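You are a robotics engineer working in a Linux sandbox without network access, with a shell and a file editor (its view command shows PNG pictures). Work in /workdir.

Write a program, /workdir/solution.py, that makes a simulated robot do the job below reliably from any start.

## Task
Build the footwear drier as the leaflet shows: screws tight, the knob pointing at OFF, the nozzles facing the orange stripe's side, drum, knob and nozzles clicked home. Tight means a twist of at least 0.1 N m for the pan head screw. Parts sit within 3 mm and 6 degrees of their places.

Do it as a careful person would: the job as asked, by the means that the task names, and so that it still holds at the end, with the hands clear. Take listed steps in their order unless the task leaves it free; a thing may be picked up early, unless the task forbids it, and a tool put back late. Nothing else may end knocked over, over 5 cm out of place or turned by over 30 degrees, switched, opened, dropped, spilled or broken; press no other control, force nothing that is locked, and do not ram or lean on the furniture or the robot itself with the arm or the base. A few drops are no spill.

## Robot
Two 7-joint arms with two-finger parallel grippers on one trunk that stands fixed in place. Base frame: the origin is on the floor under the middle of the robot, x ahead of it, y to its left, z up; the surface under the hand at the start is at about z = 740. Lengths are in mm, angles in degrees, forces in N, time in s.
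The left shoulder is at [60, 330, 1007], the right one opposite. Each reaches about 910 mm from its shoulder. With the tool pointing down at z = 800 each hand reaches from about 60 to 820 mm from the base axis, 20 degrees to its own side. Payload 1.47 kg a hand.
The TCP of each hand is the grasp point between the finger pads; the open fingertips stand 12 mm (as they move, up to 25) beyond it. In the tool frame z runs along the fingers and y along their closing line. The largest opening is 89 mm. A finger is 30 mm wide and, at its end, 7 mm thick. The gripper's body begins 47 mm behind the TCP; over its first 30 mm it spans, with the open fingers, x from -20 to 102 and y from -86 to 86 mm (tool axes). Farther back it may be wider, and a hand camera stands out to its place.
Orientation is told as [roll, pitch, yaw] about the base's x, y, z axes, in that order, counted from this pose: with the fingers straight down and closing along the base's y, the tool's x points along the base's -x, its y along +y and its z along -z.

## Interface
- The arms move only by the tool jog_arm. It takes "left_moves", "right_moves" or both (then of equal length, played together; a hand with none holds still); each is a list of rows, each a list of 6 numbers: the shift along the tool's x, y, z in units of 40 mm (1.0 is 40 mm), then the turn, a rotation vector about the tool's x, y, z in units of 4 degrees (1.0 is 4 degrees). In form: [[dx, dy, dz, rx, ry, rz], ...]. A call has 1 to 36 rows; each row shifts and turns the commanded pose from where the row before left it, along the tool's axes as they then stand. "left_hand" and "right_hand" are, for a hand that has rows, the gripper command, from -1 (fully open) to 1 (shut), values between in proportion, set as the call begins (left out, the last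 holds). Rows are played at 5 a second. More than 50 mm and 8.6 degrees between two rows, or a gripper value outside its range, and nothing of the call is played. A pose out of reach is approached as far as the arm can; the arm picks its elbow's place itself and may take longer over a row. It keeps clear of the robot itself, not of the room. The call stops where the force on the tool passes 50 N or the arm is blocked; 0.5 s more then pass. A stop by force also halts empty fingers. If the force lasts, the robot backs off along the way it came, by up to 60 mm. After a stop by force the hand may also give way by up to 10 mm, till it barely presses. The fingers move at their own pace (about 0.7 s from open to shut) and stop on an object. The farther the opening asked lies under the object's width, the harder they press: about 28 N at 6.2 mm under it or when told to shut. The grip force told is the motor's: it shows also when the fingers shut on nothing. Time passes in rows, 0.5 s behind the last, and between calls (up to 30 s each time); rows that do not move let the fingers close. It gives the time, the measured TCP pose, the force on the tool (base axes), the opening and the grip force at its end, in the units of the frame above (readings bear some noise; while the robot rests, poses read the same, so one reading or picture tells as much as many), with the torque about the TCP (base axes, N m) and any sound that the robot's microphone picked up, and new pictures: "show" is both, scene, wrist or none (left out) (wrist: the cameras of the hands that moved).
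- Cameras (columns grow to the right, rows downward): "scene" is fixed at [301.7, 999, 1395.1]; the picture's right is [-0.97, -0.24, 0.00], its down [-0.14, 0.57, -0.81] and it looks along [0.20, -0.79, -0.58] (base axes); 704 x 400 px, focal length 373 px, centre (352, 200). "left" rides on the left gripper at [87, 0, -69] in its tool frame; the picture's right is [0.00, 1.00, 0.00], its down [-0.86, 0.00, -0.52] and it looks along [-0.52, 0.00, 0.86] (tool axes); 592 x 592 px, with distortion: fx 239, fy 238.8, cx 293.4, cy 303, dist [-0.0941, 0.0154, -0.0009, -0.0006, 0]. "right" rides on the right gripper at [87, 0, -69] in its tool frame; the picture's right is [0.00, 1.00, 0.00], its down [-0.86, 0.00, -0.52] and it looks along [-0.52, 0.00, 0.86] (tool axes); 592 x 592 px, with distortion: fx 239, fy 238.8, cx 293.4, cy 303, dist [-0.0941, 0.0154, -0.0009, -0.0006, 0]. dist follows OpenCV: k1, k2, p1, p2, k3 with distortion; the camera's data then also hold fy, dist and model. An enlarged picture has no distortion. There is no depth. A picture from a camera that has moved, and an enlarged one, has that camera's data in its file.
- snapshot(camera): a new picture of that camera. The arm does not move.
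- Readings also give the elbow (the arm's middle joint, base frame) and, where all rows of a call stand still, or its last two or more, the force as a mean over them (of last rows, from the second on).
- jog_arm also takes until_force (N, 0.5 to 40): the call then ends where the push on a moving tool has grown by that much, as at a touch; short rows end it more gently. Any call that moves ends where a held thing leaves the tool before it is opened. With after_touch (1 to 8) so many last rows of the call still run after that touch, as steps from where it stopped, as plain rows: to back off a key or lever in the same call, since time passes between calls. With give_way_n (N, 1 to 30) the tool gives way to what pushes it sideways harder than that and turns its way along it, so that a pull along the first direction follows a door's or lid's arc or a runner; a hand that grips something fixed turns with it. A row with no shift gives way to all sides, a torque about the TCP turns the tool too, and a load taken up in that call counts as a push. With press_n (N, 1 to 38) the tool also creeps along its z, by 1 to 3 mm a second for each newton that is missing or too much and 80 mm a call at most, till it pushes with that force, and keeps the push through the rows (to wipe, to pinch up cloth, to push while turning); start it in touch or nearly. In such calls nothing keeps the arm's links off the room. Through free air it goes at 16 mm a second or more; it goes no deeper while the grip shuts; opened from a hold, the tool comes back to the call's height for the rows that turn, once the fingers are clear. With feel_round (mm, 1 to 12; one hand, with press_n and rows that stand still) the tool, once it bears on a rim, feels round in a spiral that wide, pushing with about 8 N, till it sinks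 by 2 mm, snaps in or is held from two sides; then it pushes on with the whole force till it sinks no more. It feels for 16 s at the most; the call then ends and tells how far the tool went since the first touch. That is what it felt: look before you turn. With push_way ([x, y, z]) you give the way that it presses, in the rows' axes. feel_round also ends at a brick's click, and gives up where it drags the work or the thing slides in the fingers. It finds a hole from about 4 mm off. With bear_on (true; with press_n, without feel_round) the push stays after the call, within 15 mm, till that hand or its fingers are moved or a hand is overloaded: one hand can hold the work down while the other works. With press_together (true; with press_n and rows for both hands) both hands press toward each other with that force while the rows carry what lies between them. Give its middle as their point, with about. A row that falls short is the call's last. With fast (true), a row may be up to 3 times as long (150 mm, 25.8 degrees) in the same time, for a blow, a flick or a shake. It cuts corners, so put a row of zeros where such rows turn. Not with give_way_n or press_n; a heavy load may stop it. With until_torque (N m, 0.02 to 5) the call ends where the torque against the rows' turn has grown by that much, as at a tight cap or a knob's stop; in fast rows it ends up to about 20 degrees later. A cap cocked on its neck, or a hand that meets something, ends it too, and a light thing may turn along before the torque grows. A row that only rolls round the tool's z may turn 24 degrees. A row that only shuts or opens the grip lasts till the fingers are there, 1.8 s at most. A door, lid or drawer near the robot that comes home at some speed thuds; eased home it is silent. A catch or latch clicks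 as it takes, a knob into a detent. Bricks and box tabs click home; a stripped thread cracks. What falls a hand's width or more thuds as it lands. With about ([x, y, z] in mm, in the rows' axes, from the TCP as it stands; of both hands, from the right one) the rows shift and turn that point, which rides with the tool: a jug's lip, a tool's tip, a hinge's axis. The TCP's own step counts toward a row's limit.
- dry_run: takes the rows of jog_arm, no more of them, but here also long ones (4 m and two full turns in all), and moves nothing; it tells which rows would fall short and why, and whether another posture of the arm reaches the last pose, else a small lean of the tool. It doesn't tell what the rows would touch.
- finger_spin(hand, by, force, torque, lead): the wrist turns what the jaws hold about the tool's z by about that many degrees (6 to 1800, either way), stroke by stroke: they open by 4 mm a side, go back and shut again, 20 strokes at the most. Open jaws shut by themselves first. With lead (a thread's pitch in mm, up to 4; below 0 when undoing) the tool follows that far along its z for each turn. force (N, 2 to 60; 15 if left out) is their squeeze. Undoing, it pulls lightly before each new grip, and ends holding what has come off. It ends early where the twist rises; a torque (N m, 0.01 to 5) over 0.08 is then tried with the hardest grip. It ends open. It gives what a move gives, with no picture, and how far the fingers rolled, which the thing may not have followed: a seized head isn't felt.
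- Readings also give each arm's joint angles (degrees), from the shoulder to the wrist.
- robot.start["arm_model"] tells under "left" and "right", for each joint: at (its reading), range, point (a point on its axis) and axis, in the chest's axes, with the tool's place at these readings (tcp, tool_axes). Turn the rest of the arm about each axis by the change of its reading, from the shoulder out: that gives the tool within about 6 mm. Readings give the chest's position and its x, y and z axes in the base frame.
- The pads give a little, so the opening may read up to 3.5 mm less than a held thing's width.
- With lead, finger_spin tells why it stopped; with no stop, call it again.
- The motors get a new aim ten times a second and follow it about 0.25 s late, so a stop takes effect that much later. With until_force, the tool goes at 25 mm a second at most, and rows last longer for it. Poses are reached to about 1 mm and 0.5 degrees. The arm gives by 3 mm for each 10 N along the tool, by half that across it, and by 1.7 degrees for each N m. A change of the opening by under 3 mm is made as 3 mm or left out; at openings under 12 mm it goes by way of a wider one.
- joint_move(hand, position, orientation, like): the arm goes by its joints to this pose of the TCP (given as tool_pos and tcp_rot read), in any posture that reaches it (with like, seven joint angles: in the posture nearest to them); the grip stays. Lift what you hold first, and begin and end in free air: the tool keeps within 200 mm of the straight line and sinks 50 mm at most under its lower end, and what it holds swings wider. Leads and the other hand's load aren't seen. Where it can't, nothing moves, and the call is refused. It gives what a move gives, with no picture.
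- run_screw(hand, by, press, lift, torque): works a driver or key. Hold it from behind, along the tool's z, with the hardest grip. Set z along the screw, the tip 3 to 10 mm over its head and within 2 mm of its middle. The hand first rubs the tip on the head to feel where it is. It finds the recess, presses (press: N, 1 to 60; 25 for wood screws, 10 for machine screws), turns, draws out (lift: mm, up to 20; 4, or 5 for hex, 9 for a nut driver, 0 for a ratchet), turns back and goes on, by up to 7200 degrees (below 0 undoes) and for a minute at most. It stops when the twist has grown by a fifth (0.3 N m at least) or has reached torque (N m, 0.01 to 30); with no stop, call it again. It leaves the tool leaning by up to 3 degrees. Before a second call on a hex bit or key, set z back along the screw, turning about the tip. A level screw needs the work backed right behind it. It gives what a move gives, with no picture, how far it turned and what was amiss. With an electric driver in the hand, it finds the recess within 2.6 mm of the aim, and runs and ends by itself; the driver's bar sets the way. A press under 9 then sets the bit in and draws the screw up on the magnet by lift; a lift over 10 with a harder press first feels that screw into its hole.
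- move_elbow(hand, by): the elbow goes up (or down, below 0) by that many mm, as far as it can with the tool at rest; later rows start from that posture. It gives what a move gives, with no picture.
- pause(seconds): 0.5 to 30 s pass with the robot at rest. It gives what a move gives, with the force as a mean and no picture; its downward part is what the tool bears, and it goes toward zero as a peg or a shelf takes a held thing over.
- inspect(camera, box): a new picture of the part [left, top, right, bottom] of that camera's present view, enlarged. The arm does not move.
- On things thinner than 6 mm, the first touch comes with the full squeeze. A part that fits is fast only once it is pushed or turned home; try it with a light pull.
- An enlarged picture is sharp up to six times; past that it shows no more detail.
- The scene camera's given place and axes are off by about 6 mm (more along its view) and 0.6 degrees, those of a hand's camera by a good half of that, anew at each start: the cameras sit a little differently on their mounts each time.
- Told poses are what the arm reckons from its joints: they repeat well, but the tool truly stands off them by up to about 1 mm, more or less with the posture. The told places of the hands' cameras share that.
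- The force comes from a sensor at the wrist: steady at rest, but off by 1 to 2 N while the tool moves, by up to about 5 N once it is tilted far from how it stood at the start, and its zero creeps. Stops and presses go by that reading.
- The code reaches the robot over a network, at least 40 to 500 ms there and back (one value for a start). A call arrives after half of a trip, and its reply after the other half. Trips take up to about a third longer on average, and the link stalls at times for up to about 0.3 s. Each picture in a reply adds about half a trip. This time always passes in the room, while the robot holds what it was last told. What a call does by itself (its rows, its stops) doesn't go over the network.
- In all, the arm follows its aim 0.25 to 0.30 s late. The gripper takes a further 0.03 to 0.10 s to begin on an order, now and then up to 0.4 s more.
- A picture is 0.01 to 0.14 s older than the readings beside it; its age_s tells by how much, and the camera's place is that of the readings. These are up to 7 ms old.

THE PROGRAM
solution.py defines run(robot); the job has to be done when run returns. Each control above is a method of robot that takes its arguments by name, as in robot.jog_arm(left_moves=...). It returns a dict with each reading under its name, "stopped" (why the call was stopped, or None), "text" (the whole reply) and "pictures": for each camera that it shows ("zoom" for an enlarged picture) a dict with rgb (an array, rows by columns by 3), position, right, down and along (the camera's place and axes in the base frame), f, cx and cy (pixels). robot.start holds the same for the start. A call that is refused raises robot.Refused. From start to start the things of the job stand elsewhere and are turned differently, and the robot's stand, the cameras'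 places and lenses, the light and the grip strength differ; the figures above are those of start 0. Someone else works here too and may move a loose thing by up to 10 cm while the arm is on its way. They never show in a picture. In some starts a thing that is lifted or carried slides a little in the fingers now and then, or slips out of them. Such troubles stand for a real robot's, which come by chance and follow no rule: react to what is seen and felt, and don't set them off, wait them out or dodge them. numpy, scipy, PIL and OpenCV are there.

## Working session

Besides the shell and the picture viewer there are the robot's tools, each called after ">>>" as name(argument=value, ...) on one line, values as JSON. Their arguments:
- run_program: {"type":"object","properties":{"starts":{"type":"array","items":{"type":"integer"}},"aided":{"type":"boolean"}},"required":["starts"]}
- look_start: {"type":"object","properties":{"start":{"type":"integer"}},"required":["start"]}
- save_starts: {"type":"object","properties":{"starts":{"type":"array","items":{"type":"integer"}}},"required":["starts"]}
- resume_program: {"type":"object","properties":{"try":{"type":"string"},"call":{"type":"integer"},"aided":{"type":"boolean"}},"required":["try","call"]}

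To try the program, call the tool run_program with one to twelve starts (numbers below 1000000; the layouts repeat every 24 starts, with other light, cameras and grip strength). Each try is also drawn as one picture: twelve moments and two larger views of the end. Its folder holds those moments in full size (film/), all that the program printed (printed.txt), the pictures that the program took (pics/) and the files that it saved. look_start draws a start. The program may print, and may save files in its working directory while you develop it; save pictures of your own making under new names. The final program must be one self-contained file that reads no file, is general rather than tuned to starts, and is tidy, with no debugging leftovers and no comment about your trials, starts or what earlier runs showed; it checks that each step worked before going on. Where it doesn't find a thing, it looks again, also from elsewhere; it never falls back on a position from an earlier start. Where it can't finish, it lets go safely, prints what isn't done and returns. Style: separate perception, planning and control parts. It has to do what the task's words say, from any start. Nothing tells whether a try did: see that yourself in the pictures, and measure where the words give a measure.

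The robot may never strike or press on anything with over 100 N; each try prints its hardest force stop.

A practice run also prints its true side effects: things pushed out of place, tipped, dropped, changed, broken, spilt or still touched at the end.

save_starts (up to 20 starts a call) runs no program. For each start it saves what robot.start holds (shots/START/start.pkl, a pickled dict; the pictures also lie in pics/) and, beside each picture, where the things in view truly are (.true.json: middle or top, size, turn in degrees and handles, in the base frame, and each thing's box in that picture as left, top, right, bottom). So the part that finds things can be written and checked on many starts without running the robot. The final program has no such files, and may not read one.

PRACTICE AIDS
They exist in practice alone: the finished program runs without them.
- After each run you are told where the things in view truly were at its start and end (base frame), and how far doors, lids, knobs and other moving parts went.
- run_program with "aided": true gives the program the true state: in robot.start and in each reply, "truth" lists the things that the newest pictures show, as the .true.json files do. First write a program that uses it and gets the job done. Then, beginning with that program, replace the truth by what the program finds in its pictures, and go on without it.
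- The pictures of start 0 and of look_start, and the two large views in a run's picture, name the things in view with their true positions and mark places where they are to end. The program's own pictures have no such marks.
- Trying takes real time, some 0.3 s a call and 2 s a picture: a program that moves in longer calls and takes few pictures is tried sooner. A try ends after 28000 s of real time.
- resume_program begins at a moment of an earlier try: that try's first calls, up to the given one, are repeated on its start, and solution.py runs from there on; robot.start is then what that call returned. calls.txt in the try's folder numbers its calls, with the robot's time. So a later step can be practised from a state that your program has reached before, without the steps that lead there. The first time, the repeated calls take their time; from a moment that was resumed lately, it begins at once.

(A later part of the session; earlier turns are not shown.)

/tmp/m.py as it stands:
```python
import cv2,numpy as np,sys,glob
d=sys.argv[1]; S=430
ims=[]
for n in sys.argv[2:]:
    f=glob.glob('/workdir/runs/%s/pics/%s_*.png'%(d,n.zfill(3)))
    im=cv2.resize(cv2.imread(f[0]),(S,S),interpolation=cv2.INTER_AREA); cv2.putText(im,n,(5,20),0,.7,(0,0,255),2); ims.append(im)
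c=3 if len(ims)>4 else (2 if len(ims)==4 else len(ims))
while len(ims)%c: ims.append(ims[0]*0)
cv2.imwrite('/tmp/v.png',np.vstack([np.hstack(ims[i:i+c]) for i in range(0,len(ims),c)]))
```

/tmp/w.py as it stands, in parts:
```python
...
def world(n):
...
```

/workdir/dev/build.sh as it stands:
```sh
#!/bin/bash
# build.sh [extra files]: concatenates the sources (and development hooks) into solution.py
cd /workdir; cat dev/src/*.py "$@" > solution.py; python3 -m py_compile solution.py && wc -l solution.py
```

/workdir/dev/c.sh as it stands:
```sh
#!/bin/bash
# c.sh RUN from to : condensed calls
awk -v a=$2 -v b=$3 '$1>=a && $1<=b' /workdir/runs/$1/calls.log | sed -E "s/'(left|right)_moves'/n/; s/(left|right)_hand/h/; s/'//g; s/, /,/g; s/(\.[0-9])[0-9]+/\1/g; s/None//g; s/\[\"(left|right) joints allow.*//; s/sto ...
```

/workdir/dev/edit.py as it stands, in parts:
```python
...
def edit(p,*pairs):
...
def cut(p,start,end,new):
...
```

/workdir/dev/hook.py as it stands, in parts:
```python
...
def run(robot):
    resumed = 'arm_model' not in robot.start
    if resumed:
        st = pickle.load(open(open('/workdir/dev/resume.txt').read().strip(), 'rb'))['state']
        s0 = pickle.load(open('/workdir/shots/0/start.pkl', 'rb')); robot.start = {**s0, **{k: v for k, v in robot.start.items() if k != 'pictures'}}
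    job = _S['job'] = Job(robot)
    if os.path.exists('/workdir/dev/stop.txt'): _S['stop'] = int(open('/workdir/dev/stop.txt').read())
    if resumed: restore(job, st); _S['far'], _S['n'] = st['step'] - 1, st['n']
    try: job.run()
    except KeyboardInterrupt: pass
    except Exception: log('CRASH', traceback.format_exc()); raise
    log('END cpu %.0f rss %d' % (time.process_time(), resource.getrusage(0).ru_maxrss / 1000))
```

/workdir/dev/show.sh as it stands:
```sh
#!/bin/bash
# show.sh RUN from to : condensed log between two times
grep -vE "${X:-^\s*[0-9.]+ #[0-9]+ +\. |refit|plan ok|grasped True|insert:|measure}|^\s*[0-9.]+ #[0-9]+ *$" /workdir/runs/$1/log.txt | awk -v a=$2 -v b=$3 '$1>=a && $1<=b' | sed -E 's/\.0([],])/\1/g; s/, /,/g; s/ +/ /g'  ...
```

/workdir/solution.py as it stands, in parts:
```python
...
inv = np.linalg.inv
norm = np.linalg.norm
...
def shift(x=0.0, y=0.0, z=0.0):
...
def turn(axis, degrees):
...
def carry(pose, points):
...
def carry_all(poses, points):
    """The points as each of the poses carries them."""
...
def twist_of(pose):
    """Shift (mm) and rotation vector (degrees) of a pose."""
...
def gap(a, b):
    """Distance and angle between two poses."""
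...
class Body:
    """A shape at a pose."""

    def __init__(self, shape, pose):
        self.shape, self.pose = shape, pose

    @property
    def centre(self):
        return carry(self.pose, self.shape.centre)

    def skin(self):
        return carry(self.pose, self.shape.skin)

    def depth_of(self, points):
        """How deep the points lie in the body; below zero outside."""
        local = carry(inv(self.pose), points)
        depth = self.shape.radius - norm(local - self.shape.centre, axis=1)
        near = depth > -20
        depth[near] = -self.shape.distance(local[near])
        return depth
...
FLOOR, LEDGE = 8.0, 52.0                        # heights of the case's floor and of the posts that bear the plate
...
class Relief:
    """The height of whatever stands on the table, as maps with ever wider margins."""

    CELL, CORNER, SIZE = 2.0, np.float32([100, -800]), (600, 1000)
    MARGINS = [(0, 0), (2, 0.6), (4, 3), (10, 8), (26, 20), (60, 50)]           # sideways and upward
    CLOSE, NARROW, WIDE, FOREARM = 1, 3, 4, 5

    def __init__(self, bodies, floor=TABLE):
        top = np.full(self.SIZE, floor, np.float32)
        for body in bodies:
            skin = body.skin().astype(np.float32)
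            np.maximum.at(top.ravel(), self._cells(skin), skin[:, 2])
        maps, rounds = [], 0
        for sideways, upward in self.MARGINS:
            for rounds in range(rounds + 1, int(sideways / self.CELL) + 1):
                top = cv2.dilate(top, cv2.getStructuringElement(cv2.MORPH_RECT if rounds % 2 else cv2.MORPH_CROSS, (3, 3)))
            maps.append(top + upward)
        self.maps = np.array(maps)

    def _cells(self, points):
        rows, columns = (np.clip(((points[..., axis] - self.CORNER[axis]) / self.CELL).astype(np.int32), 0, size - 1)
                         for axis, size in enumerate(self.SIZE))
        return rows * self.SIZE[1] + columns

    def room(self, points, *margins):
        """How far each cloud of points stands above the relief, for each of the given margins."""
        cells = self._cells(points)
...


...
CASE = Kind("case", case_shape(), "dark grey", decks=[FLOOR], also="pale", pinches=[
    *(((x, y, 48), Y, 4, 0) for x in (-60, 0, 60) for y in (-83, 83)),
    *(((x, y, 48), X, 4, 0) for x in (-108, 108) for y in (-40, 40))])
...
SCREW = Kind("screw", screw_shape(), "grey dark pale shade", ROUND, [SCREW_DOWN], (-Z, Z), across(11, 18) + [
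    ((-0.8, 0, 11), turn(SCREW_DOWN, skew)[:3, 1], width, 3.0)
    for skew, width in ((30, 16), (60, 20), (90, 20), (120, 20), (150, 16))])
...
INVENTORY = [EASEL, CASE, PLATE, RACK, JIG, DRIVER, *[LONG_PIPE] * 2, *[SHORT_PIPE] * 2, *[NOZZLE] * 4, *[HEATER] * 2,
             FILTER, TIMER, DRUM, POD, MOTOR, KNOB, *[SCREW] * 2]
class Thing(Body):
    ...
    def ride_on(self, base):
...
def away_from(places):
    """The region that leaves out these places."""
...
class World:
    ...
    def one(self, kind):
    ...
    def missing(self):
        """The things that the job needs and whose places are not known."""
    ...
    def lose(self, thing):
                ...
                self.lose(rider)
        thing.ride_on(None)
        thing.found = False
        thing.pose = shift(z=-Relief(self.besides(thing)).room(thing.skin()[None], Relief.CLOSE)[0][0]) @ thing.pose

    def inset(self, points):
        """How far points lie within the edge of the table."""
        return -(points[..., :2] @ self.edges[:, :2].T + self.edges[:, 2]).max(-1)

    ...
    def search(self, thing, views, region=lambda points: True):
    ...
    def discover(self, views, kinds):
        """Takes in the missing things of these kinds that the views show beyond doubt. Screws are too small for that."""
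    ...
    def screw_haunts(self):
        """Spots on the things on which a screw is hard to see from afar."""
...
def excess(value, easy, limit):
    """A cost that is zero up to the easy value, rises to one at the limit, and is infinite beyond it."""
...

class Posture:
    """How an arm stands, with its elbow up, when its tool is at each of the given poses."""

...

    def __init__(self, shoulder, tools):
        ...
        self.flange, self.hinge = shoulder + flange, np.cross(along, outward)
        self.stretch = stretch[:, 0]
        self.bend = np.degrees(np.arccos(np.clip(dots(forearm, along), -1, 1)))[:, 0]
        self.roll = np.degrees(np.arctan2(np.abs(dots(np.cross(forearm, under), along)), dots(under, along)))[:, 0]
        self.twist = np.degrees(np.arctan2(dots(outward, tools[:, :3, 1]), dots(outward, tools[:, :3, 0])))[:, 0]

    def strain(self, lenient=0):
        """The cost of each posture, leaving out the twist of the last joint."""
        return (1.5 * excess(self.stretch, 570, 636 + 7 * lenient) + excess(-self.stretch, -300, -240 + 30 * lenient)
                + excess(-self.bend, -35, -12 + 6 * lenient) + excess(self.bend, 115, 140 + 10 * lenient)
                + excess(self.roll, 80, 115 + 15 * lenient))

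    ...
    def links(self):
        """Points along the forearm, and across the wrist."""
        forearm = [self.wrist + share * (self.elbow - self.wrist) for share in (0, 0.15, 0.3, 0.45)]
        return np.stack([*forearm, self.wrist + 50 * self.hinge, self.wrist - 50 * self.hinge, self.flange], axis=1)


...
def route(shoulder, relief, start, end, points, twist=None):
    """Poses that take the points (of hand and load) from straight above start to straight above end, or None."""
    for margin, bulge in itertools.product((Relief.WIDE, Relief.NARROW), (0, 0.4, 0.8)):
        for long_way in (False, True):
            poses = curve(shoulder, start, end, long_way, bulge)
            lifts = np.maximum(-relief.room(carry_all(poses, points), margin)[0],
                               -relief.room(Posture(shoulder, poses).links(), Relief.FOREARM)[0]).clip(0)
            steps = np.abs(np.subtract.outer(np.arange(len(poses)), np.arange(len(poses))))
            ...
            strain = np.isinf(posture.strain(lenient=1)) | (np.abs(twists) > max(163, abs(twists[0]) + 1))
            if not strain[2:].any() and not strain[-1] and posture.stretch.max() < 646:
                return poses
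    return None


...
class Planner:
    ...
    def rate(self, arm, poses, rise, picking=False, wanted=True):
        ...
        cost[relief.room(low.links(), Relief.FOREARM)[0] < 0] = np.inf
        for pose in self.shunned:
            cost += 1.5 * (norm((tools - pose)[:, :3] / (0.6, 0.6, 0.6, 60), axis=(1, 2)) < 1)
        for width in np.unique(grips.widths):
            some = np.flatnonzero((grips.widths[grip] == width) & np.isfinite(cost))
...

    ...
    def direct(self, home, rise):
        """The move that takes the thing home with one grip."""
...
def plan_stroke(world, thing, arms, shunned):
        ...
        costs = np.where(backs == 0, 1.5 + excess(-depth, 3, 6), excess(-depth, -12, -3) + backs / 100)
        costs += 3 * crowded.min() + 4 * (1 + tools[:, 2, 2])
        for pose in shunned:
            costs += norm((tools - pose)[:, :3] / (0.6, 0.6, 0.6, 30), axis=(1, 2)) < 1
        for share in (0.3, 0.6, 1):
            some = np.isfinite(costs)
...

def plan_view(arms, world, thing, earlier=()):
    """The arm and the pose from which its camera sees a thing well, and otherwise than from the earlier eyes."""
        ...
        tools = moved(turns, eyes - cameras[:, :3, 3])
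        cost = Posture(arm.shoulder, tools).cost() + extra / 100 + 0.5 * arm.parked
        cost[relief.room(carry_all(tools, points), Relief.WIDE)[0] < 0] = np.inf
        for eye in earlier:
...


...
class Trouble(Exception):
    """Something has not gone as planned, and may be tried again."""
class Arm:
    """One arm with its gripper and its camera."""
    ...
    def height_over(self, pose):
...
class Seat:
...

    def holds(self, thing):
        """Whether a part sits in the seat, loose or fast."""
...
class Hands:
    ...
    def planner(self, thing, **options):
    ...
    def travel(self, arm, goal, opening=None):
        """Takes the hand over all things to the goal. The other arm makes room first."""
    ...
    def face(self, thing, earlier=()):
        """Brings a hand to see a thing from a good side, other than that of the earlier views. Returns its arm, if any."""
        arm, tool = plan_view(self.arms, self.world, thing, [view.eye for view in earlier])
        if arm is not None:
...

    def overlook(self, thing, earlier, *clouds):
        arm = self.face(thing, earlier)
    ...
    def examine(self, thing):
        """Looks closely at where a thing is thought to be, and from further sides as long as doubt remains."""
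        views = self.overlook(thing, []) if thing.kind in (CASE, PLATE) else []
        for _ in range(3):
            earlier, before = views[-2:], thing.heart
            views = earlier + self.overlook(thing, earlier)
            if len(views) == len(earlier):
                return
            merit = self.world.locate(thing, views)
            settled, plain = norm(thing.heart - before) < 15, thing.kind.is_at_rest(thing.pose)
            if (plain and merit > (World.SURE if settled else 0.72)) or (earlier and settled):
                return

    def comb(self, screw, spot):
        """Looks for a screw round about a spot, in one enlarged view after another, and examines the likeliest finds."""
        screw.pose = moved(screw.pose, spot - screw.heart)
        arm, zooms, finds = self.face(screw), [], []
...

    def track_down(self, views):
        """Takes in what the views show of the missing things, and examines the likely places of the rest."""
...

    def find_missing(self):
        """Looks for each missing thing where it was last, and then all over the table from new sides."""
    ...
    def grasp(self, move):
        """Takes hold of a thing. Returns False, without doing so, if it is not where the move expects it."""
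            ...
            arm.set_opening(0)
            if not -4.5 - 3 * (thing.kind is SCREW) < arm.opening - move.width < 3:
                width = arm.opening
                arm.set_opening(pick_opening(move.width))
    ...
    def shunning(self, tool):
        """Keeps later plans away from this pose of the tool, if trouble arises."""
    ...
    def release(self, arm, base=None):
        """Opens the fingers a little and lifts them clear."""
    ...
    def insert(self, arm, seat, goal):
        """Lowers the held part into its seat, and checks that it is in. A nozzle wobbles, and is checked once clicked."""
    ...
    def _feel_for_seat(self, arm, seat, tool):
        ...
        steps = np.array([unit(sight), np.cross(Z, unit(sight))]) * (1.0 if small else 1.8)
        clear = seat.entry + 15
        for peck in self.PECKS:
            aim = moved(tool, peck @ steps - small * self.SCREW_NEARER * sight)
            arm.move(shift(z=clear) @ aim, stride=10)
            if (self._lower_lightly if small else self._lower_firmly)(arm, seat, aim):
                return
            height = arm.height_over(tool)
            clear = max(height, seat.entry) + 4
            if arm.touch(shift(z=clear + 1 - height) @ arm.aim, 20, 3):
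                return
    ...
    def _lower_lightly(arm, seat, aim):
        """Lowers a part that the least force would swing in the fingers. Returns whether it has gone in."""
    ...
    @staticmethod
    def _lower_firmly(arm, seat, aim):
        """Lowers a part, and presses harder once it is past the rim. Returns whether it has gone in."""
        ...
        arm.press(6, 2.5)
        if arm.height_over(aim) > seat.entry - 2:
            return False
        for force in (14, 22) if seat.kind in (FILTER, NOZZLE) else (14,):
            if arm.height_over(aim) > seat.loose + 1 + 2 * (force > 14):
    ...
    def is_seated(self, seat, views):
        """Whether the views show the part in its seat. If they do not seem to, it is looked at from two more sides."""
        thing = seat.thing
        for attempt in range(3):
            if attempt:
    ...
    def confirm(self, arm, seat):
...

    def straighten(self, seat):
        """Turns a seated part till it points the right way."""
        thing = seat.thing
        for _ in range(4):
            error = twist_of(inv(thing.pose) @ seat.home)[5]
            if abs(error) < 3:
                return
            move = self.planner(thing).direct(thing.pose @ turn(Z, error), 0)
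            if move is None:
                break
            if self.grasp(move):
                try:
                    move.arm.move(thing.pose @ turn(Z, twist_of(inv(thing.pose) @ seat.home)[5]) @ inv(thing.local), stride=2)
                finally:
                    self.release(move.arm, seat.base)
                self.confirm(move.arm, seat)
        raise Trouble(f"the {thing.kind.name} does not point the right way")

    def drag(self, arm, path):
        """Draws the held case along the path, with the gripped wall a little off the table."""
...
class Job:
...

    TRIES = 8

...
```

```bash
cd /workdir; for f in runs/0{2,3}*/log.txt; do awk -v r=$(basename $(dirname $f)) '/NUDGE/{print r, $0; k=$4; w=1; next} w&&/locate/&&$4==k{print "     ", substr($0,1,110); w=0}' $f; done | sed -E 's/\.0([],])/\1/g; s/, /,/g; s/ +/ /g' | cut -c1-150 | tail -40
```

```text
032_start12 670.5 #361 NUDGE screw l c0.1 [449,785,747] [457,772,779] [422,833,779]
 702.7 #372 locate screw 0.55 at [450,787,747] d[0.6,1.7,-0,-0,-0,-0] ERR[-3.3,3.8,6.
032_start15 946.9 #510 NUDGE screw l c0.1 [648,556,747] [641,569,779] [676,509,779]
 973.6 #519 locate screw 0.65 at [649,554,745] d[2.2,-4,-5.5,-6.6,-100.5,-0.2] ERR[0.6,0.2,
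034_start14 1468.6 #789 NUDGE screw l c0.5 [560,665,745] [563,647,770] [528,707,770]
 1520.3 #801 locate screw 0.80 at [572,662,745] d[10.1,-0.5,-0.1,-62.1,-7.3,-0.2] ERR[-1,1.7,
034_start18 654.5 #350 NUDGE screw l c3.6 [422,543,757] [414,545,785] [399,571,785]
 693.4 #362 locate screw 0.65 at [422,544,757] d[0.3,0.9,-0,-0.7,-0,0] ERR[-1.3,1.9,0.1
034_start18 693.4 #362 NUDGE screw l c4.5 [422,544,757] [414,546,787] [399,572,787]
034_start18 706.4 #370 NUDGE screw l c4.6 [422,544,757] [414,546,786] [399,572,786]
 749.8 #382 locate screw 0.61 at [422,542,757] d[-0.3,-1.5,0,1.2,-0,-0] ERR[-1.6,-0.6,0
034_start18 761.1 #387 NUDGE screw l c5.3 [425,542,757] [416,544,787] [396,579,787]
034_start18 776.1 #394 NUDGE screw l c5.5 [425,542,757] [416,544,788] [396,579,788]
 820.2 #406 locate screw 0.75 at [423,558,745] d[-0.8,13.8,-11.8,-41.5,-3.1,-0.3] ERR[-0.7,-0.
034_start18 820.2 #406 NUDGE screw l c2.2 [423,558,745] [416,563,777] [406,622,777]
 863.6 #418 locate screw 0.77 at [422,558,745] d[-1,0.4,-0,1.2,-0,-0] ERR[-1.7,0.3,0.
034_start18 863.6 #418 NUDGE screw l c2.2 [422,558,745] [422,559,782] [412,618,782]
 916.4 #433 locate screw 0.78 at [419,563,745] d[-3.7,5.1,0,3.2,-0,-0] ERR[-1.3,0.5,0.5
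034_start18 916.4 #433 NUDGE screw l c1.8 [419,563,745] [414,559,782] [403,618,782]
 968.3 #449 locate screw 0.79 at [419,563,745] d[-0,0.1,-0,0,-0,-0] ERR[-1.3,0.6,0.
034_start18 968.3 #449 NUDGE screw l c1.9 [419,563,745] [417,572,777] [407,631,777]
 1009.6 #462 locate screw 0.69 at [416,566,745] d[-3.5,3.7,0,17,-0.5,-0] ERR[-0.9,-0.7,0
```

```bash
cd /workdir; X='^\s*[0-9.]+ #[0-9]+ +\. |refit |plan ok|grasped True|insert:|measure (plate|drum|heater|filter|timer)' N=48 W=140 dev/show.sh 034_start15 1745 2420 | grep -v "measure screw "
```

```text
1757.6 #948 locate screw 0.69 at [610,79,745] d[-0.3,-7.2,0,-27.9,-1.3,0.1] ERR[0.2,1.1,0.5] tilt 79/79 
1757.6 #948 grasped False o 28.3 
1757.6 #948 GRASP screw l c15.7 w16 lean 1/1 tw -84/-49 [609,77,766]->[653,554,766] 
1763.5 #954 locate screw 0.66 at [610,79,745] d[0.3,0.1,0,-0.1,-0,0] ERR[0.5,1.2,0.5] tilt 79/79 
1782.3 #965 held screw [0.56,0.58,0.56,0.59,0.6,0.55,0.56,0.58,0.59,0.59,0.56,0.56,0.53,0.51,0.54,0.52,0.49,0.54,0.54,0.54,0.56,0.45,0.53,0.
1793.3 #971 GRASP screw l c7.5 w11 lean 56/22 tw -131/28 [643,571,768]->[562,144,828] FINAL
1804.1 #976 locate screw 0.69 at [651,556,745] d[0.2,0.3,-0,-26,-1.1,0.1] ERR[-0.6,1.1,0.5] tilt 79/79 
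1804.1 #976 grasped False o 19.6 
1804.1 #976 GRASP screw l c11.4 w11 lean 0/0 tw -54/-80 [656,552,768]->[655,547,768] 
1812.7 #981 locate screw 0.81 at [651,555,745] d[-0.1,-0.6,-0,0.6,-0,-0] ERR[-0.6,0.5,0.5] tilt 79/79 
1822.4 #989 held screw [0.75,0.77] d[-0.2,0.3,0.4,-0.3,0.3,-0] ERR[-0.4,0.7,1] tilt 79/79 
1832.9 #995 GRASP screw l c7.5 w11 lean 56/22 tw -132/28 [643,567,768]->[562,144,828] FINAL
1842.6 #1000 locate screw 0.71 at [652,552,745] d[0.2,0.1,-0,0,-0,-0] ERR[-0.6,0.9,0.5] tilt 79/79 
1865.5 #1012 held screw [0.74,0.68] d[-0,0.1,-0.1,-0.3,-0.4,0] ERR[0.2,-0.6,1.4] tilt 0/1 
1897.2 #1029 TROUBLE the screw is not in its seat
1897.2 #1029 CHECK case
1920.5 #1045 EXAMINE screw [543,139,801]
1928.5 #1049 locate screw 0.82 at [547,136,805] d[2.5,-1.6,3.7,31.2,-13.1,0] ERR[-0.2,1.1,0.5] tilt 33/34 
1936.6 #1053 locate screw 0.72 at [548,136,807] d[0.9,-0.5,2.5,-0.4,1.5,0] ERR[0.8,0.6,3] tilt 35/34 
1936.6 #1053 CHECK jig
1954.3 #1060 measure screwdriver [0.66,0.66,0.77] d[-1.7,1.3,0.4,-0.7,-0.8,0] 
1954.3 #1060 GRASP screw l c4.0 w11 lean 11/33 tw -39/-111 [554,137,832]->[539,150,830] FINAL
1964.1 #1065 locate screw 0.76 at [548,136,806] d[0.1,0.1,-0.6,-0.5,-0.6,-0] ERR[0.9,0.7,2.3] tilt 34/34 
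1976.9 #1074 held screw [0.71,0.76] d[0.2,-0.4,-0.1,0,0,0] ERR[-0.9,0.8,2.2] tilt 0/3 
1988.7 #1083 GRASP screwdriver l c0.0 w32 lean 0/0 tw 6/-5 [509,586,931]->[543,140,994] FINAL
2006.6 #1093 TROUBLE the screwdriver slipped out of the fingers
2007.6 #1094 CHECK case
2013.5 #1101 EXAMINE screwdriver [507,584,969]
2025.0 #1105 locate screwdriver 0.51 at [508,584,896] d[0.3,-0.1,-72.7,0.3,0.6,0] 
2031.1 #1109 locate screwdriver 0.61 at [508,582,896] d[0.7,-1.3,0.3,0,0,0] [5s]
2031.1 #1109 GRASP screwdriver l c0.0 w32 lean 0/0 tw 7/-5 [508,584,932]->[543,139,993] FINAL
2056.9 #1123 held screwdriver [0.76,0.78] d[0.8,-0.3,-1.1,-0,0.3,0] 
2228.6 #1136 held screwdriver [0.77,0.8] d[-0.4,2.8,0,0.5,2.2,0] 
2228.6 #1136 driven fast False sunk 2.7 
2231.6 #1140 held screwdriver [0.79,0.81] d[-0,0.1,-0,0.1,0,0] 
2239.1 #1145 held screwdriver [0.33,0.33,0.57,0.52,0.58,0.59,0.54,0.56,0.56,0.48,0.51,0.42,0.41,0.42,0.39,0.4,0.34,0.27,0.33,0.35,0.36,0.38,
```

```bash
cd /workdir; W=260 dev/c.sh 034_start15 1124 1132 | cut -c1-260; grep -E "run_screw" runs/034_start19/calls.log | sed -E "s/\[[-0-9., ]+\] \[[-0-9., ]+\] (None|the|it)/\1/; s/\{.*\}//; s/\"left joints allow[^\"]*\"//" | cut -c1-330
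```

```text
1124 2058.5 l {n: 1} [544.3,138.9,1004.1] [0.0,0.1,153.2] [-0.1,0.1,-2.3] 29.7  
1125 2059.6 l {n: 2} [544.8,139.2,995.1] [0.0,0.0,153.3] [-0.1,-0.1,-2.1] 29.7  
1126 2113.2 run_screw l {hand: left,by: 3600,press: 10,lift: 4,torque: 0.2} [540.4,138.4,991.3] [0.4,-0.2,17.1] [-0.2,0.3,-2.3] 29.7  []
1127 2163.0 run_screw l {hand: left,by: 3600,press: 10,lift: 4,torque: 0.2} [542.0,139.7,988.2] [0.2,1.0,32.9] [-0.2,-0.2,-2.3] 29.7  []
1128 2212.9 run_screw l {hand: left,by: 3600,press: 10,lift: 4,torque: 0.2} [541.1,138.9,985.8] [0.4,1.5,48.9] [0.2,0.1,-2.4] 29.7  []
1129 2223.9 run_screw l {hand: left,by: 3600,press: 10,lift: 4,torque: 0.2} [541.8,139.2,980.8] [-0.1,2.1,109.9] [-0.1,0.0,-1.1] 29.7  the twist has grown []
1130 2224.9 l {n: 2} [541.7,139.9,985.7] [-0.3,1.9,109.9] [0.7,0.9,-9.0] 29.7  
1131 2225.8 l {n: 1} [541.6,139.4,992.2] [0.0,2.8,110.0] [0.1,0.1,-2.1] 29.7  
1132 2226.6 l {n: 1} [543.2,138.6,988.5] [0.3,1.6,110.1] [-0.4,-0.2,-2.6] 29.7  
514 1015.0 run_screw l  [575.7, 107.4, 986.5] [0.0, 0.7, 14.9] [0.3, -0.1, -1.5] 33.3 None None []
515 1054.2 run_screw l  [576.5, 106.4, 981.1] [-0.1, 1.5, -176.3] [0.0, 0.3, -0.5] 32.6 the force on the tool passed its limit at 50 N (the readings are from after the stop); the commanded pose is now the measured one None []
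563 1192.0 run_screw l  [576.7, 106.4, 977.9] [-0.5, 0.1, 114.6] [0.6, 0.4, 0.1] 31.8 the twist has grown None []
665 1408.4 run_screw l  [578.6, 91.0, 978.1] [0.0, 0.4, -78.3] [0.9, 0.0, -0.3] 29.6 the twist has grown None []
677 1479.4 run_screw l  [585.5, 284.0, 987.1] [0.4, 0.5, 31.3] [0.9, -0.2, -1.5] 29.6 None None []
678 1538.1 run_screw l  [586.2, 283.5, 984.6] [0.7, 2.0, 37.2] [1.0, -0.2, -1.5] 29.6 None None []
679 1586.2 run_screw l  [587.2, 283.3, 983.4] [0.7, 2.8, 43.5] [0.6, 0.2, -1.6] 29.6 None None []
680 1621.9 run_screw l  [588.4, 283.7, 980.8] [-0.2, 3.2, 147.1] [1.1, -0.5, -0.5] 29.6 the twist has grown None []
692 1695.0 run_screw l  [593.2, 283.8, 986.5] [0.1, 3.2, 30.4] [0.8, -0.5, -2.1] 29.6 None None []
693 1723.8 run_screw l  [594.5, 279.0, 989.3] [0.4, 3.5, 38.5] [1.0, -0.4, -2.7] 29.6 it turns freely and follows no thread None []
735 1814.3 run_screw l  [590.2, 285.7, 977.5] [-0.4, 0.2, 48.5] [1.4, -0.1, -1.1] 29.6 the twist has grown None []
```

```bash
cd /workdir; X='^\s*[0-9.]+ #[0-9]+ +\. |refit |plan ok|grasped True|insert:|measure (plate|drum|heater|filter|timer)' N=30 W=140 dev/show.sh 034_start15 2230 2800 | grep -v "measure screw "; grep -h "driven" runs/03[124]*/log.txt | awk '{print $5}' | sort | uniq -c; grep -h -c "run_ " runs/034*/log.txt | tr '\n' ' '
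```

```text
2231.6 #1140 held screwdriver [0.79,0.81] d[-0,0.1,-0,0.1,0,0] 
2239.1 #1145 held screwdriver [0.33,0.33,0.57,0.52,0.58,0.59,0.54,0.56,0.56,0.48,0.51,0.42,0.41,0.42,0.39,0.4,0.34,0.27,0.33,0.35,0.36,0.38,
2246.0 #1149 held screwdriver [0.73,0.72] d[-0.5,0.2,0,0.1,0.2,0] 
2271.0 #1160 measure screwdriver [0.55,0.55,0.47,0.53] d[0.9,-0.2,-0.5,-0,0,0] 
2277.9 #1165 measure screwdriver [0.58,0.57,0.36,0.39] d[-1.2,-0.5,0,0,0,0] 
2286.1 #1171 measure screwdriver [0.55,0.55,0.22,0.3] d[0.6,0.4,0.4,0,-0,0] 
2286.1 #1171 TROUBLE the screwdriver is not in its seat
2286.1 #1171 SURVEY ((0,0),180)
2344.8 #1210 REVIEW; missing [] [3s]
2344.8 #1210 CHECK case
2358.1 #1218 CHECK jig
2372.1 #1220 UNWIND
2385.8 #1228 measure screwdriver [0.68,0.68,0.29,0.44] d[-0,-0,0,0,0,-0] 
2392.6 #1232 measure screwdriver [0.58,0.58,0.36,0.41] d[-0.6,-0.2,-0,-0,0,0] 
2400.2 #1237 measure screwdriver [0.57,0.57,0.25,0.3] d[0.3,0.3,0.2,0,-0,0] 
2400.2 #1237 EXAMINE screwdriver [508,585,896]
2406.5 #1241 locate screwdriver 0.62 at [619,643,756] d[134.3,22.5,-97.9,-79.8,-41.5,-0.1] 
2414.3 #1245 locate screwdriver 0.64 at [619,643,754] d[0,0.4,-3.9,1.5,0.7,0] 
2414.3 #1245 GRASP screwdriver l c5.6 w32 lean 32/56 tw 63/125 [599,675,775]->[505,565,934] FINAL
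2427.1 #1250 locate screwdriver 0.73 at [620,641,754] d[0.5,-2.4,-1,1.5,1.1,0] 
2441.4 #1259 held screwdriver [0.79,0.82] d[1,-0.7,-0,-0.8,0.4,-0] 
2466.3 #1270 measure screwdriver [0.6,0.6,0.76] d[-1.4,0.7,-0.8,0.2,-0.3,0] 
2466.3 #1270 GRASP screwdriver l c0.0 w32 lean 0/0 tw 7/-4 [508,585,931]->[543,138,994] FINAL
2479.6 #1278 TROUBLE the screwdriver slipped out of the fingers
2480.7 #1279 CHECK case
2486.6 #1286 EXAMINE screwdriver [505,584,969]
     32 False
     41 True
7 10 8 9 6 0 7 11 8 6 
```

```bash
cd /workdir; for d in runs/03[24]_start*; do awk -v r=$(basename $d) '/ run_ /{n++; z=$9; s=substr($0,index($0," o ")+7,32); next} /held screwdriver/{h=$0} /measure screw /{m=$0} /driven/{sub(/.*ERR/,"ERR",m); sub(/.*\] d/,"d",h); print r, "n" n, z, s, $5, $7, m, h; n=0}' $d/log.txt; done | sed -E 's/\.0([],])/\1/g; s/, /,/g; s/ +/ /g; s/the twist has grown/GROWN/; s/_start/_/' | cut -c1-150
```

```text
032_0 n3 978.5] GROWN 205.0 True 4.8 ERR[0.4,-0.5,-4.4] tilt 0/0 d[1,2.6,-0.5,0.2,2.4,0] 
032_0 n5 982.2] it turns freely and follows no False 0.8 ERR[-1,-1.8,-1.8] tilt 0/29 d[1.5,0.9,-0.2,0.8,1.5,-0] 
032_0 n1 979.4] the bit has slid off the head False 3.9 ERR[10.1,4.3,-7.7] tilt 0/79 d[0.5,0.4,0,0.1,0.5,-0] 
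032_10 n3 980.4] GROWN 554.0 False 3.4 ERR[-1.2,0.1,2.8] tilt 0/0 d[-1.6,-0.4,-1.2,0.3,2.3,0] 
032_10 n1 978.4] GROWN True 4.3 ERR[-1.2,1.3,-2.2] tilt 1/0 d[-0.5,-0,-0.1,0,0.5,-0] 
032_10 n1 981.9] the bit has found no recess 91 False 1.6 ERR[1.3,-1,-0.6] tilt 2/0 d[2.6,0,-0.3,0.1,2.5,0] 
032_10 n4 981.6] GROWN 257.0 True 6.0 ERR[1,1,0.1] tilt 1/0 d[-1.5,4,-7.2,0.2,2.4,-0] 
032_13 n2 982] it turns freely and follows no False 0.4 ERR[2.1,-0.8,-3.7] tilt 0/0 d[0.5,0.9,-0.2,-0.1,0.9,0] 
032_13 n4 980.2] GROWN 644.0 True 5.2 ERR[0.6,-0.1,0.7] tilt 0/0 d[-2.6,1.4,-2.9,0.1,2.6,-0] 
032_13 n3 980.9] GROWN 552.0 False 2.9 ERR[-0.1,0.5,2.8] tilt 1/0 d[-2.1,-0.3,-1.1,0.5,2.9,0] 
032_13 n1 977.9] GROWN 3.0 True 4.6 ERR[2.2,0.6,-1.2] tilt 1/0 d[-0.2,0.4,0,0.1,0.3,-0] 
032_15 n4 979.9] GROWN 51.0 False 3.1 ERR[1.2,-0,-2.2] tilt 1/0 d[0.7,0.8,-1,-0.1,1.7,0] 
032_15 n1 978.3] GROWN 4.0 True 4.2 ERR[-0.5,0.9,0.8] tilt 1/0 d[-0.2,0.1,0,0,0.1,0] 
032_15 n4 981.5] GROWN 120.0 True 5.2 ERR[-0.4,-0.6,-2.3] tilt 2/0 d[0.4,2.8,-4.3,0.8,2,0] 
034_0 n3 977.3] GROWN 527.0 True 4.6 ERR[1.5,-0.3,-0.5] tilt 1/0 d[0.4,0.2,-0.3,0.3,0.5,0] 
034_0 n4 977.7] GROWN 371.0 True 5.1 ERR[0.2,0.7,2.2] tilt 1/0 d[-2.5,0.9,-0.5,0.2,2.2,0] 
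034_12 n1 982.1] the bit has found no recess 91 False 0.5 ERR[1,-0.1,3.7] tilt 0/0 d[2,-0,-0.5,0.7,1.7,0] 
034_12 n2 979.5] the force on the tool passed it False 3.0 ERR[-0.1,-0.8,-1.4] tilt 0/0 d[0.1,-0.7,-0.4,0.2,0.8,-0] 
034_12 n2 981] it turns freely and follows no False 1.5 ERR[-0.6,-0.5,2.9] tilt 3/0 d[0.4,0.5,-0.2,-0,0.6,0] 
034_12 n1 977.9] GROWN 4.0 True 4.4 ERR[-1.1,-0,-0.7] tilt 1/0 d[-0.4,0.6,-0.2,0.1,0.7,-0] 
034_12 n4 978.2] GROWN 280.0 True 5.5 ERR[0.1,1.5,-1.1] tilt 1/0 d[-3.6,2.7,-0.7,0.2,3.9,0] 
034_14 n4 979.5] GROWN 166.0 True 6.0 ERR[1.4,0.2,0.8] tilt 0/0 d[2.5,3.2,-2.9,0.2,3.2,-0] 
034_14 n4 974.9] GROWN 97.0 True 6.0 ERR[2.2,2.2,0.3] tilt 0/0 d[-1.7,2.3,0.5,0.3,1.5,0] 
034_15 n4 980.8] GROWN 176.0 False 2.7 ERR[-0.1,0.1,1.1] tilt 0/0 d[-0.4,2.8,0,0.5,2.2,0] 
034_15 n1 978.6] GROWN 4.0 True 4.3 ERR[-0.9,0.4,-0.2] tilt 0/0 d[-0.6,0.6,-0,0.1,0.7,-0] 
034_15 n4 978.1] GROWN 234.0 True 5.3 ERR[-1.7,0.1,-2.9] tilt 1/0 d[-5.8,0.7,-1.2,0.9,4.9,-0] 
034_16 n3 977.9] GROWN 156.0 True 4.5 ERR[0.7,0.7,-0.3] tilt 1/0 d[-1.1,2,-0.1,0.6,1.9,-0] 
034_16 n3 978.2] GROWN 905.0 True 6.0 ERR[0.9,0.5,-1] tilt 0/0 d[0,5.1,-0.9,1.1,3.3,-0] 
034_18 n4 978] GROWN 201.0 True 4.6 ERR[-0.1,0.2,-3.7] tilt 1/0 d[0.4,2.8,-0.1,0.1,2.4,0] 
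034_18 n3 978.1] GROWN 807.0 True 4.8 ERR[-1.9,0.5,3.3] tilt 0/0 d[-1.3,0.5,-0.3,0.7,1.2,-0] 
034_19 n2 981.1] the force on the tool passed it False 2.3 ERR[-0.4,0.2,0.7] tilt 0/0 d[-1.1,0.1,-0.5,0.1,1.4,-0] 
034_19 n1 977.9] GROWN 792.0 False 4.4 ERR[-0.2,15.5,1.7] tilt 0/0 d[-0.3,0.8,0.1,0.4,0.6,-0] 
034_19 n1 978.1] GROWN 3.0 True 4.3 ERR[0.2,-0.1,1.9] tilt 1/0 d[-0.5,0.4,-0.1,0.2,-0.3,-0] 
034_19 n4 980.8] GROWN 6.0 False 1.7 ERR[-0.7,0.9,2.4] tilt 0/0 d[0.3,-0.3,0,0.1,-0.3,-0] 
034_19 n2 989.3] it turns freely and follows no False 1.5 ERR[1.2,0.2,5.8] tilt 0/0 d[0.5,0.5,-4.1,-0,0.9,0] 
034_19 n1 977.5] GROWN 50.0 True 4.6 ERR[1.7,-0.6,0.4] tilt 1/0 d[-0.1,-0,0,0,-0.1,-0] 
034_20 n3 978.5] GROWN 650.0 True 4.9 ERR[-1.1,0.5,-2.9] tilt 2/0 d[-0.4,3.2,-1.2,0.1,2.9,0] 
034_20 n4 983] it turns freely and follows no False 0.7 ERR[-0.2,-0.7,3.2] tilt 3/0 d[2.2,1.9,-0.7,-0.1,2.5,0] 
034_20 n1 977.4] GROWN 20.0 True 4.8 ERR[0.2,1.8,0.3] tilt 1/0 d[-0.5,0.8,0.1,0.2,0.6,0] 
034_21 n3 978.2] GROWN 827.0 True 6.0 ERR[0.8,3,-1] tilt 0/0 d[-2.5,4,-1.5,-0.2,3.7,0] 
034_21 n3 978] GROWN 896.0 True 5.3 ERR[1.3,0.8,-1.6] tilt 2/0 d[1,1.4,-0.5,0,1.6,-0] 
```

```bash
cd /workdir; X='plan ok|grasped True' N=24 W=400 dev/show.sh 034_start15 2231 2272 | sed -E 's/\[0.33,0.33,[0-9.,]*\]/[..]/' | cut -c1-150; dev/c.sh 034_start15 1141 1158 | cut -c1-120 | tail -18; S=330 python3 dev/m.py 034_start15 1144 1145 1148 1149 1159 1160
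```

```text
2231.6 #1140 held screwdriver [0.79,0.81] d[-0,0.1,-0,0.1,0,0] 
2239.1 #1145 held screwdriver [..] d[-32,-21.3,-3.4,1.2,33.5,-0] 
2239.1 #1145 refit jig True 0.52 d[0.1,-0,-0.1,-0,-0,0.1] 
2246.0 #1149 held screwdriver [0.73,0.72] d[-0.5,0.2,0,0.1,0.2,0] 
2246.0 #1149 refit jig True 0.55 d[-0.4,1.2,0.6,0,-0,-0.3] 
2246.0 #1149 insert: tool z at place 942.9 entry 73.0 loose 0.0 idle -2.5
2253.9 #1151 . l jog_ until=4 [493.8,586.7,985.8] F [-0.9,0,-2.3] o 19.9 
2260.5 #1152 . l jog_ until=4 [493.2,585.4,940.7] F [-1,0.2,-2.7] o 19.9 
2263.5 #1153 . l jog_ press=6 [493.3,585.8,902.2] F [-1.1,0.3,-2.7] o 19.9 
2266.1 #1154 . l jog_ press=1.5 [492.7,585.5,894] F [-1.3,0.1,-1.2] o 19.9 
2271.0 #1160 refit jig True 0.55 d[0.9,-0.2,-0.5,-0,0,0.1] 
2271.0 #1160 measure screwdriver [0.55,0.55,0.47,0.53] d[0.9,-0.2,-0.5,-0,0,0] 
1141 2232.8 l {n: 1} [542.0,138.9,1017.3] [0.1,1.7,110.1] [0.1,0.3,-2.2] 29.7  
1142 2238.0 l {n: 23} [507.1,583.7,1027.1] [0.5,2.5,-143.6] [-0.2,0.1,-2.2] 19.9  
1143 2239.1 pause l {seconds: 0.5} [507.2,583.8,1026.8] [0.5,2.6,-143.7] [-0.2,-0.2,-2.0] 19.9  []
1146 2245.0 l {n: 17} [494.8,586.5,1037.5] [1.5,36.2,172.3] [-1.1,0.0,-2.5] 19.9  
1147 2246.0 pause l {seconds: 0.5} [494.7,586.6,1037.5] [1.5,36.2,172.3] [-1.1,0.1,-2.4] 19.9  []
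1150 2247.3 l {n: 1} [494.3,587.4,1031.0] [2.1,36.5,172.3] [-0.9,-0.4,-2.8] 19.9  
1151 2253.9 l {n: 30,until_force: 4} [493.8,586.7,985.8] [2.1,36.5,172.3] [-0.9,0.0,-2.3] 19.9  
1152 2260.5 l {n: 30,until_force: 4} [493.2,585.4,940.7] [2.1,36.5,172.3] [-1.0,0.2,-2.7] 19.9  
1153 2263.5 l {n: 12,press_n: 6,push_way: [-0.5,-0.0,0.8],give_way_n: 1} [493.3,585.8,902.2] [2.0,36.5,172.2] [-1.1,0.3,
1154 2266.1 l {n: 10,press_n: 1.5,push_way: [-0.5,-0.0,0.8],give_way_n: 1} [492.7,585.5,894.0] [2.5,37.8,172.5] [-1.3,0.
1155 2267.6 l {n: 3,h: 0.3} [492.7,585.5,894.0] [2.5,37.8,172.5] [-1.1,0.1,-1.6] 29.7  
1156 2268.8 l {n: 3} [492.8,585.5,904.1] [2.5,37.8,172.5] [-1.3,0.1,-1.9] 29.7  
1157 2270.0 l {n: 3} [493.4,585.1,963.4] [2.5,37.8,172.5] [-1.4,0.0,-1.8] 29.7  
1158 2271.0 pause l {seconds: 0.5} [493.4,585.5,963.3] [2.5,37.8,172.5] [-1.3,0.0,-1.9] 29.7  []
```

View /tmp/v.png

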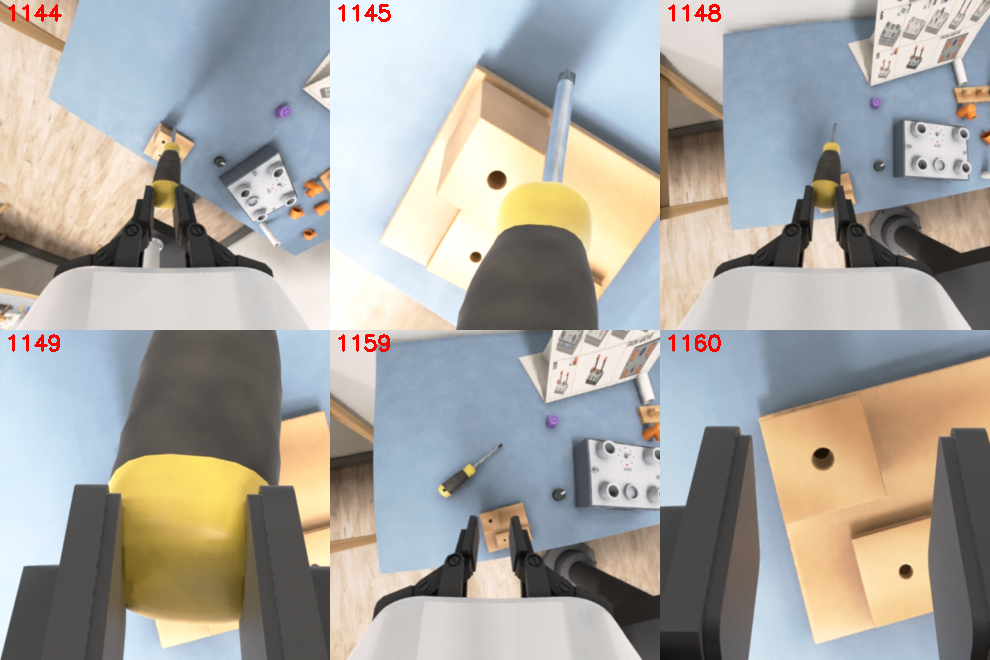

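```bash
cd /workdir; cat > /tmp/e35.py <<'EOF'
import sys; sys.path.insert(0,'/workdir/dev')
from edit import *
edit('20',("(26, 20), (60, 50)]           # sideways and upward","(26, 20), (60, 50), (130, 110)]       # sideways and upward"),
 ("CLOSE, NARROW, WIDE, FOREARM = 1, 3, 4, 5","CLOSE, NARROW, WIDE, FOREARM, SAGGING = 1, 3, 4, 5, 6"))
edit('50',
("""class Posture:""",'''def likeness(tools, poses, reach):
    """For each pose of the tool, how many of the other poses are much like it."""
    return sum(norm((tools - pose)[:, :3] / (0.6, 0.6, 0.6, reach), axis=(1, 2)) < 1 for pose in poses)


class Posture:'''),
("""        self.stretch = stretch[:, 0]
""","""        self.stretch = stretch[:, 0]
        self.elbow_room = norm(np.array([self.wrist, self.flange]) - shoulder * (1, -1, 1), axis=2).min(0)
"""),
("""        return (1.5 * excess(self.stretch, 570, 636 + 7 * lenient) + excess(-self.stretch, -300, -240 + 30 * lenient)
""","""        return (2 * excess(self.stretch, 570, 647) + 3 * excess(self.stretch, 632, 644 + 2 * lenient)
                + excess(-self.stretch, -300, -240 + 30 * lenient) + excess(-self.elbow_room, -300, -215 + 20 * lenient)
"""),
("""        forearm = [self.wrist + share * (self.elbow - self.wrist) for share in (0, 0.15, 0.3, 0.45)]
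        return np.stack([*forearm, self.wrist + 50 * self.hinge, self.wrist - 50 * self.hinge, self.flange], axis=1)
""","""        points = [self.wrist + share * (self.elbow - self.wrist) + side * self.hinge
                  for share, side in ((0, 0), (0, 50), (0, -50), (0.15, 0), (0.25, 45), (0.25, -45), (0.3, 0), (0.45, 0))]
        return np.stack([*points, self.flange], axis=1)
"""),
("Points along the forearm, and across the wrist.","Points along and across the forearm and the wrist."),
("""    for margin, bulge in itertools.product((Relief.WIDE, Relief.NARROW), (0, 0.4, 0.8)):
""","""    margins = (Relief.WIDE, Relief.SAGGING), (Relief.WIDE, Relief.FOREARM), (Relief.NARROW, Relief.FOREARM)
    for (hand_margin, arm_margin), bulge in itertools.product(margins, (0, 0.4, 0.8)):
"""),
("carry_all(poses, points), margin)[0],","carry_all(poses, points), hand_margin)[0],"),
("Posture(shoulder, poses).links(), Relief.FOREARM)[0]).clip(0)","Posture(shoulder, poses).links(), arm_margin)[0]).clip(0)"),
("posture.stretch.max() < 646:","posture.stretch.max() < 647:"),
("""        for pose in self.shunned:
            cost += 1.5 * (norm((tools - pose)[:, :3] / (0.6, 0.6, 0.6, 60), axis=(1, 2)) < 1)
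""","""        cost += 1.5 * likeness(tools, self.shunned, 60)
"""),
("""        costs += 3 * crowded.min() + 4 * (1 + tools[:, 2, 2])
        for pose in shunned:
            costs += norm((tools - pose)[:, :3] / (0.6, 0.6, 0.6, 30), axis=(1, 2)) < 1
""","""        costs += 3 * crowded.min() + 4 * (1 + tools[:, 2, 2]) + likeness(tools, shunned, 30)
"""),
("def plan_view(arms, world, thing, earlier=()):","def plan_view(world, thing, arms, shunned, earlier):"),
("+ extra / 100 + 0.5 * arm.parked\n","+ extra / 100 + 0.5 * arm.parked + 3 * likeness(tools, shunned, 100)\n"),
)
edit('50',("self.elbow_room = ","self.crossing = "),("excess(-self.elbow_room","excess(-self.crossing"))
edit('50',("- shoulder * (1, -1, 1), axis=2).min(0)\n","- shoulder * (1, -1, 1), axis=2).min(0)     # to the other shoulder\n"))
cut('65',"        arm, tool = plan_view(","    def overlook(","""        for _ in range(3):
            arm, tool = plan_view(self.world, thing, self.arms, self.shunned, [view.eye for view in earlier])
            try:
                if arm is not None:
                    with self.shunning(tool):
                        self.travel(arm, tool, Arm.WIDEST)
                return arm
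            except Trouble:
                if any(each.bumped for each in self.arms):
                    raise
        return None

""")
cut('65',"    def track_down(","    def find_missing(",'''    def _try_places(self, thing, views, refuted, count):
        """Examines up to so many of the places where the views seem to show a missing thing."""
        for _ in range(count):
            pose, merit = (None, 0) if thing.found else self.world.search(thing, views, away_from(refuted))
            if merit > 0:
                thing.pose = pose
                self.examine(thing)
                if not thing.found:
                    refuted.append(carry(pose, thing.kind.heart))

    def track_down(self, views):
        """Takes in what the views show of the missing things, and examines the likely places of the rest."""
        case, refuted = self.world.one(CASE), collections.defaultdict(list)
        self.world.discover(views, INVENTORY)
        for thing in self.world.missing():
            self._try_places(thing, views, refuted[thing.kind], 2)
            if thing.kind is SCREW:
                for spot in self.world.screw_haunts():
                    if not thing.found:
                        self.comb(thing, spot)
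                self._try_places(thing, views, refuted[SCREW], 4)
            if case.found and not thing.found:
                thing.pose = case.pose @ shift(z=LEDGE)
                self.examine(thing)

''')
edit('65',
("""            if not -4.5 - 3 * (thing.kind is SCREW) < arm.opening - move.width < 3:
""","""            least = 2.5 if thing.kind is SCREW else move.width - 4.5            # a screw may be caught by its shank
            if not least < arm.opening < move.width + 3:
"""),
("""        clear = seat.entry + 15
        for peck in self.PECKS:""","""        clear, rim = seat.entry + 15, seat.entry
        for peck in self.PECKS:"""),
("""            if (self._lower_lightly if small else self._lower_firmly)(arm, seat, aim):
                return
            height = arm.height_over(tool)
            clear = max(height, seat.entry) + 4
""","""            if self._lower_lightly(arm, seat, aim) if small else self._lower_firmly(arm, seat, aim, rim):
                return
            height = arm.height_over(tool)
            clear, rim = max(height, seat.entry) + 4, np.clip(height, rim, seat.entry + 4)
"""),
("def _lower_firmly(arm, seat, aim):","def _lower_firmly(arm, seat, aim, rim):"),
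("""        if arm.height_over(aim) > seat.entry - 2:
            return False
""","""        if arm.height_over(aim) < -12:
            arm.move(shift(z=seat.entry + 15) @ aim, stride=10)
            raise Trouble(f"the {seat.kind.name} has given way in the fingers")
        if arm.height_over(aim) > rim - 2:
            return False
"""),
("""            thing = seat.thing
            zooms = sorted(""","""            thing, before = seat.thing, seat.thing.local
            zooms = sorted("""),
("""                thing.ride_on(None)
                self.examine(thing)
""","""                thing.ride_on(None)
                self.examine(thing)
                if thing is plate:
                    self.examine(stand)
            elif gap(before, thing.local)[1] < 4:       # it was measured from closer by
                thing.local = before
"""),
)
cut('65',"    def straighten(","    def drag(",'''    def straighten(self, seat):
        """Turns a seated part till it points the right way."""
        thing = seat.thing
        for _ in range(4):
            move = abs(seat.skew) > 2.5 and self.planner(thing).direct(thing.pose @ turn(Z, seat.skew), 0)
            if not move:
                break
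            if self.grasp(move):
                try:
                    move.arm.move(thing.pose @ turn(Z, seat.skew) @ inv(thing.local), stride=2)
                finally:
                    self.release(move.arm, seat.base)
                self.confirm(move.arm, seat)
        if abs(seat.skew) > 5:
            raise Trouble(f"the {thing.kind.name} does not point the right way")

''')
edit('65',('''    def holds(self, thing):''','''    @property
    def skew(self):
        """The turn that would make its part point the right way."""
        return twist_of(inv(self.thing.pose) @ self.home)[5]

    def holds(self, thing):'''))
edit('70',("TRIES = 8","TRIES = 10"))
EOF
python3 /tmp/e35.py; dev/build.sh dev/hook.py; python3 -m pyflakes solution.py 2>/dev/null | head; grep -n "plan_view" dev/src/*; cat /tmp/reg2.py | head -30
```

```text
3133 solution.py
dev/src/50_planning.py:447:def plan_view(world, thing, arms, shunned, earlier):
dev/src/65_skills.py:186:            arm, tool = plan_view(self.world, thing, self.arms, self.shunned, [view.eye for view in earlier])
import time,sys,traceback
exec(open('/workdir/dev/replay.py').read())
for run in sys.argv[1:]:
  for tag,fn in (('locate','locate'),('held','refit_held'),('measure','measure')):
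    out=[];t0=time.process_time();n=0
    for f in dumps(run,tag):
        W,thing,views,truth,arms=replay(f)
        t=time.process_time()
        try: r=getattr(W,fn)(thing,views)
        except Exception: print(f,traceback.format_exc()); continue
        n+=1
        e=err(thing,truth)
        if e is None or norm(e[:3])>2.5 or abs(e[3])>4 or abs(e[4])>4 or r<0.5 or time.process_time()-t>15:
            out.append('%s %s %.2f %s %.0fs'%(f.split('/')[-1][:4],thing.kind.name,r,None if e is None else np.round(e).astype(int).tolist(),time.process_time()-t))
    print(run,tag,n,'%.0fs'%(time.process_time()-t0),out,flush=True)
```

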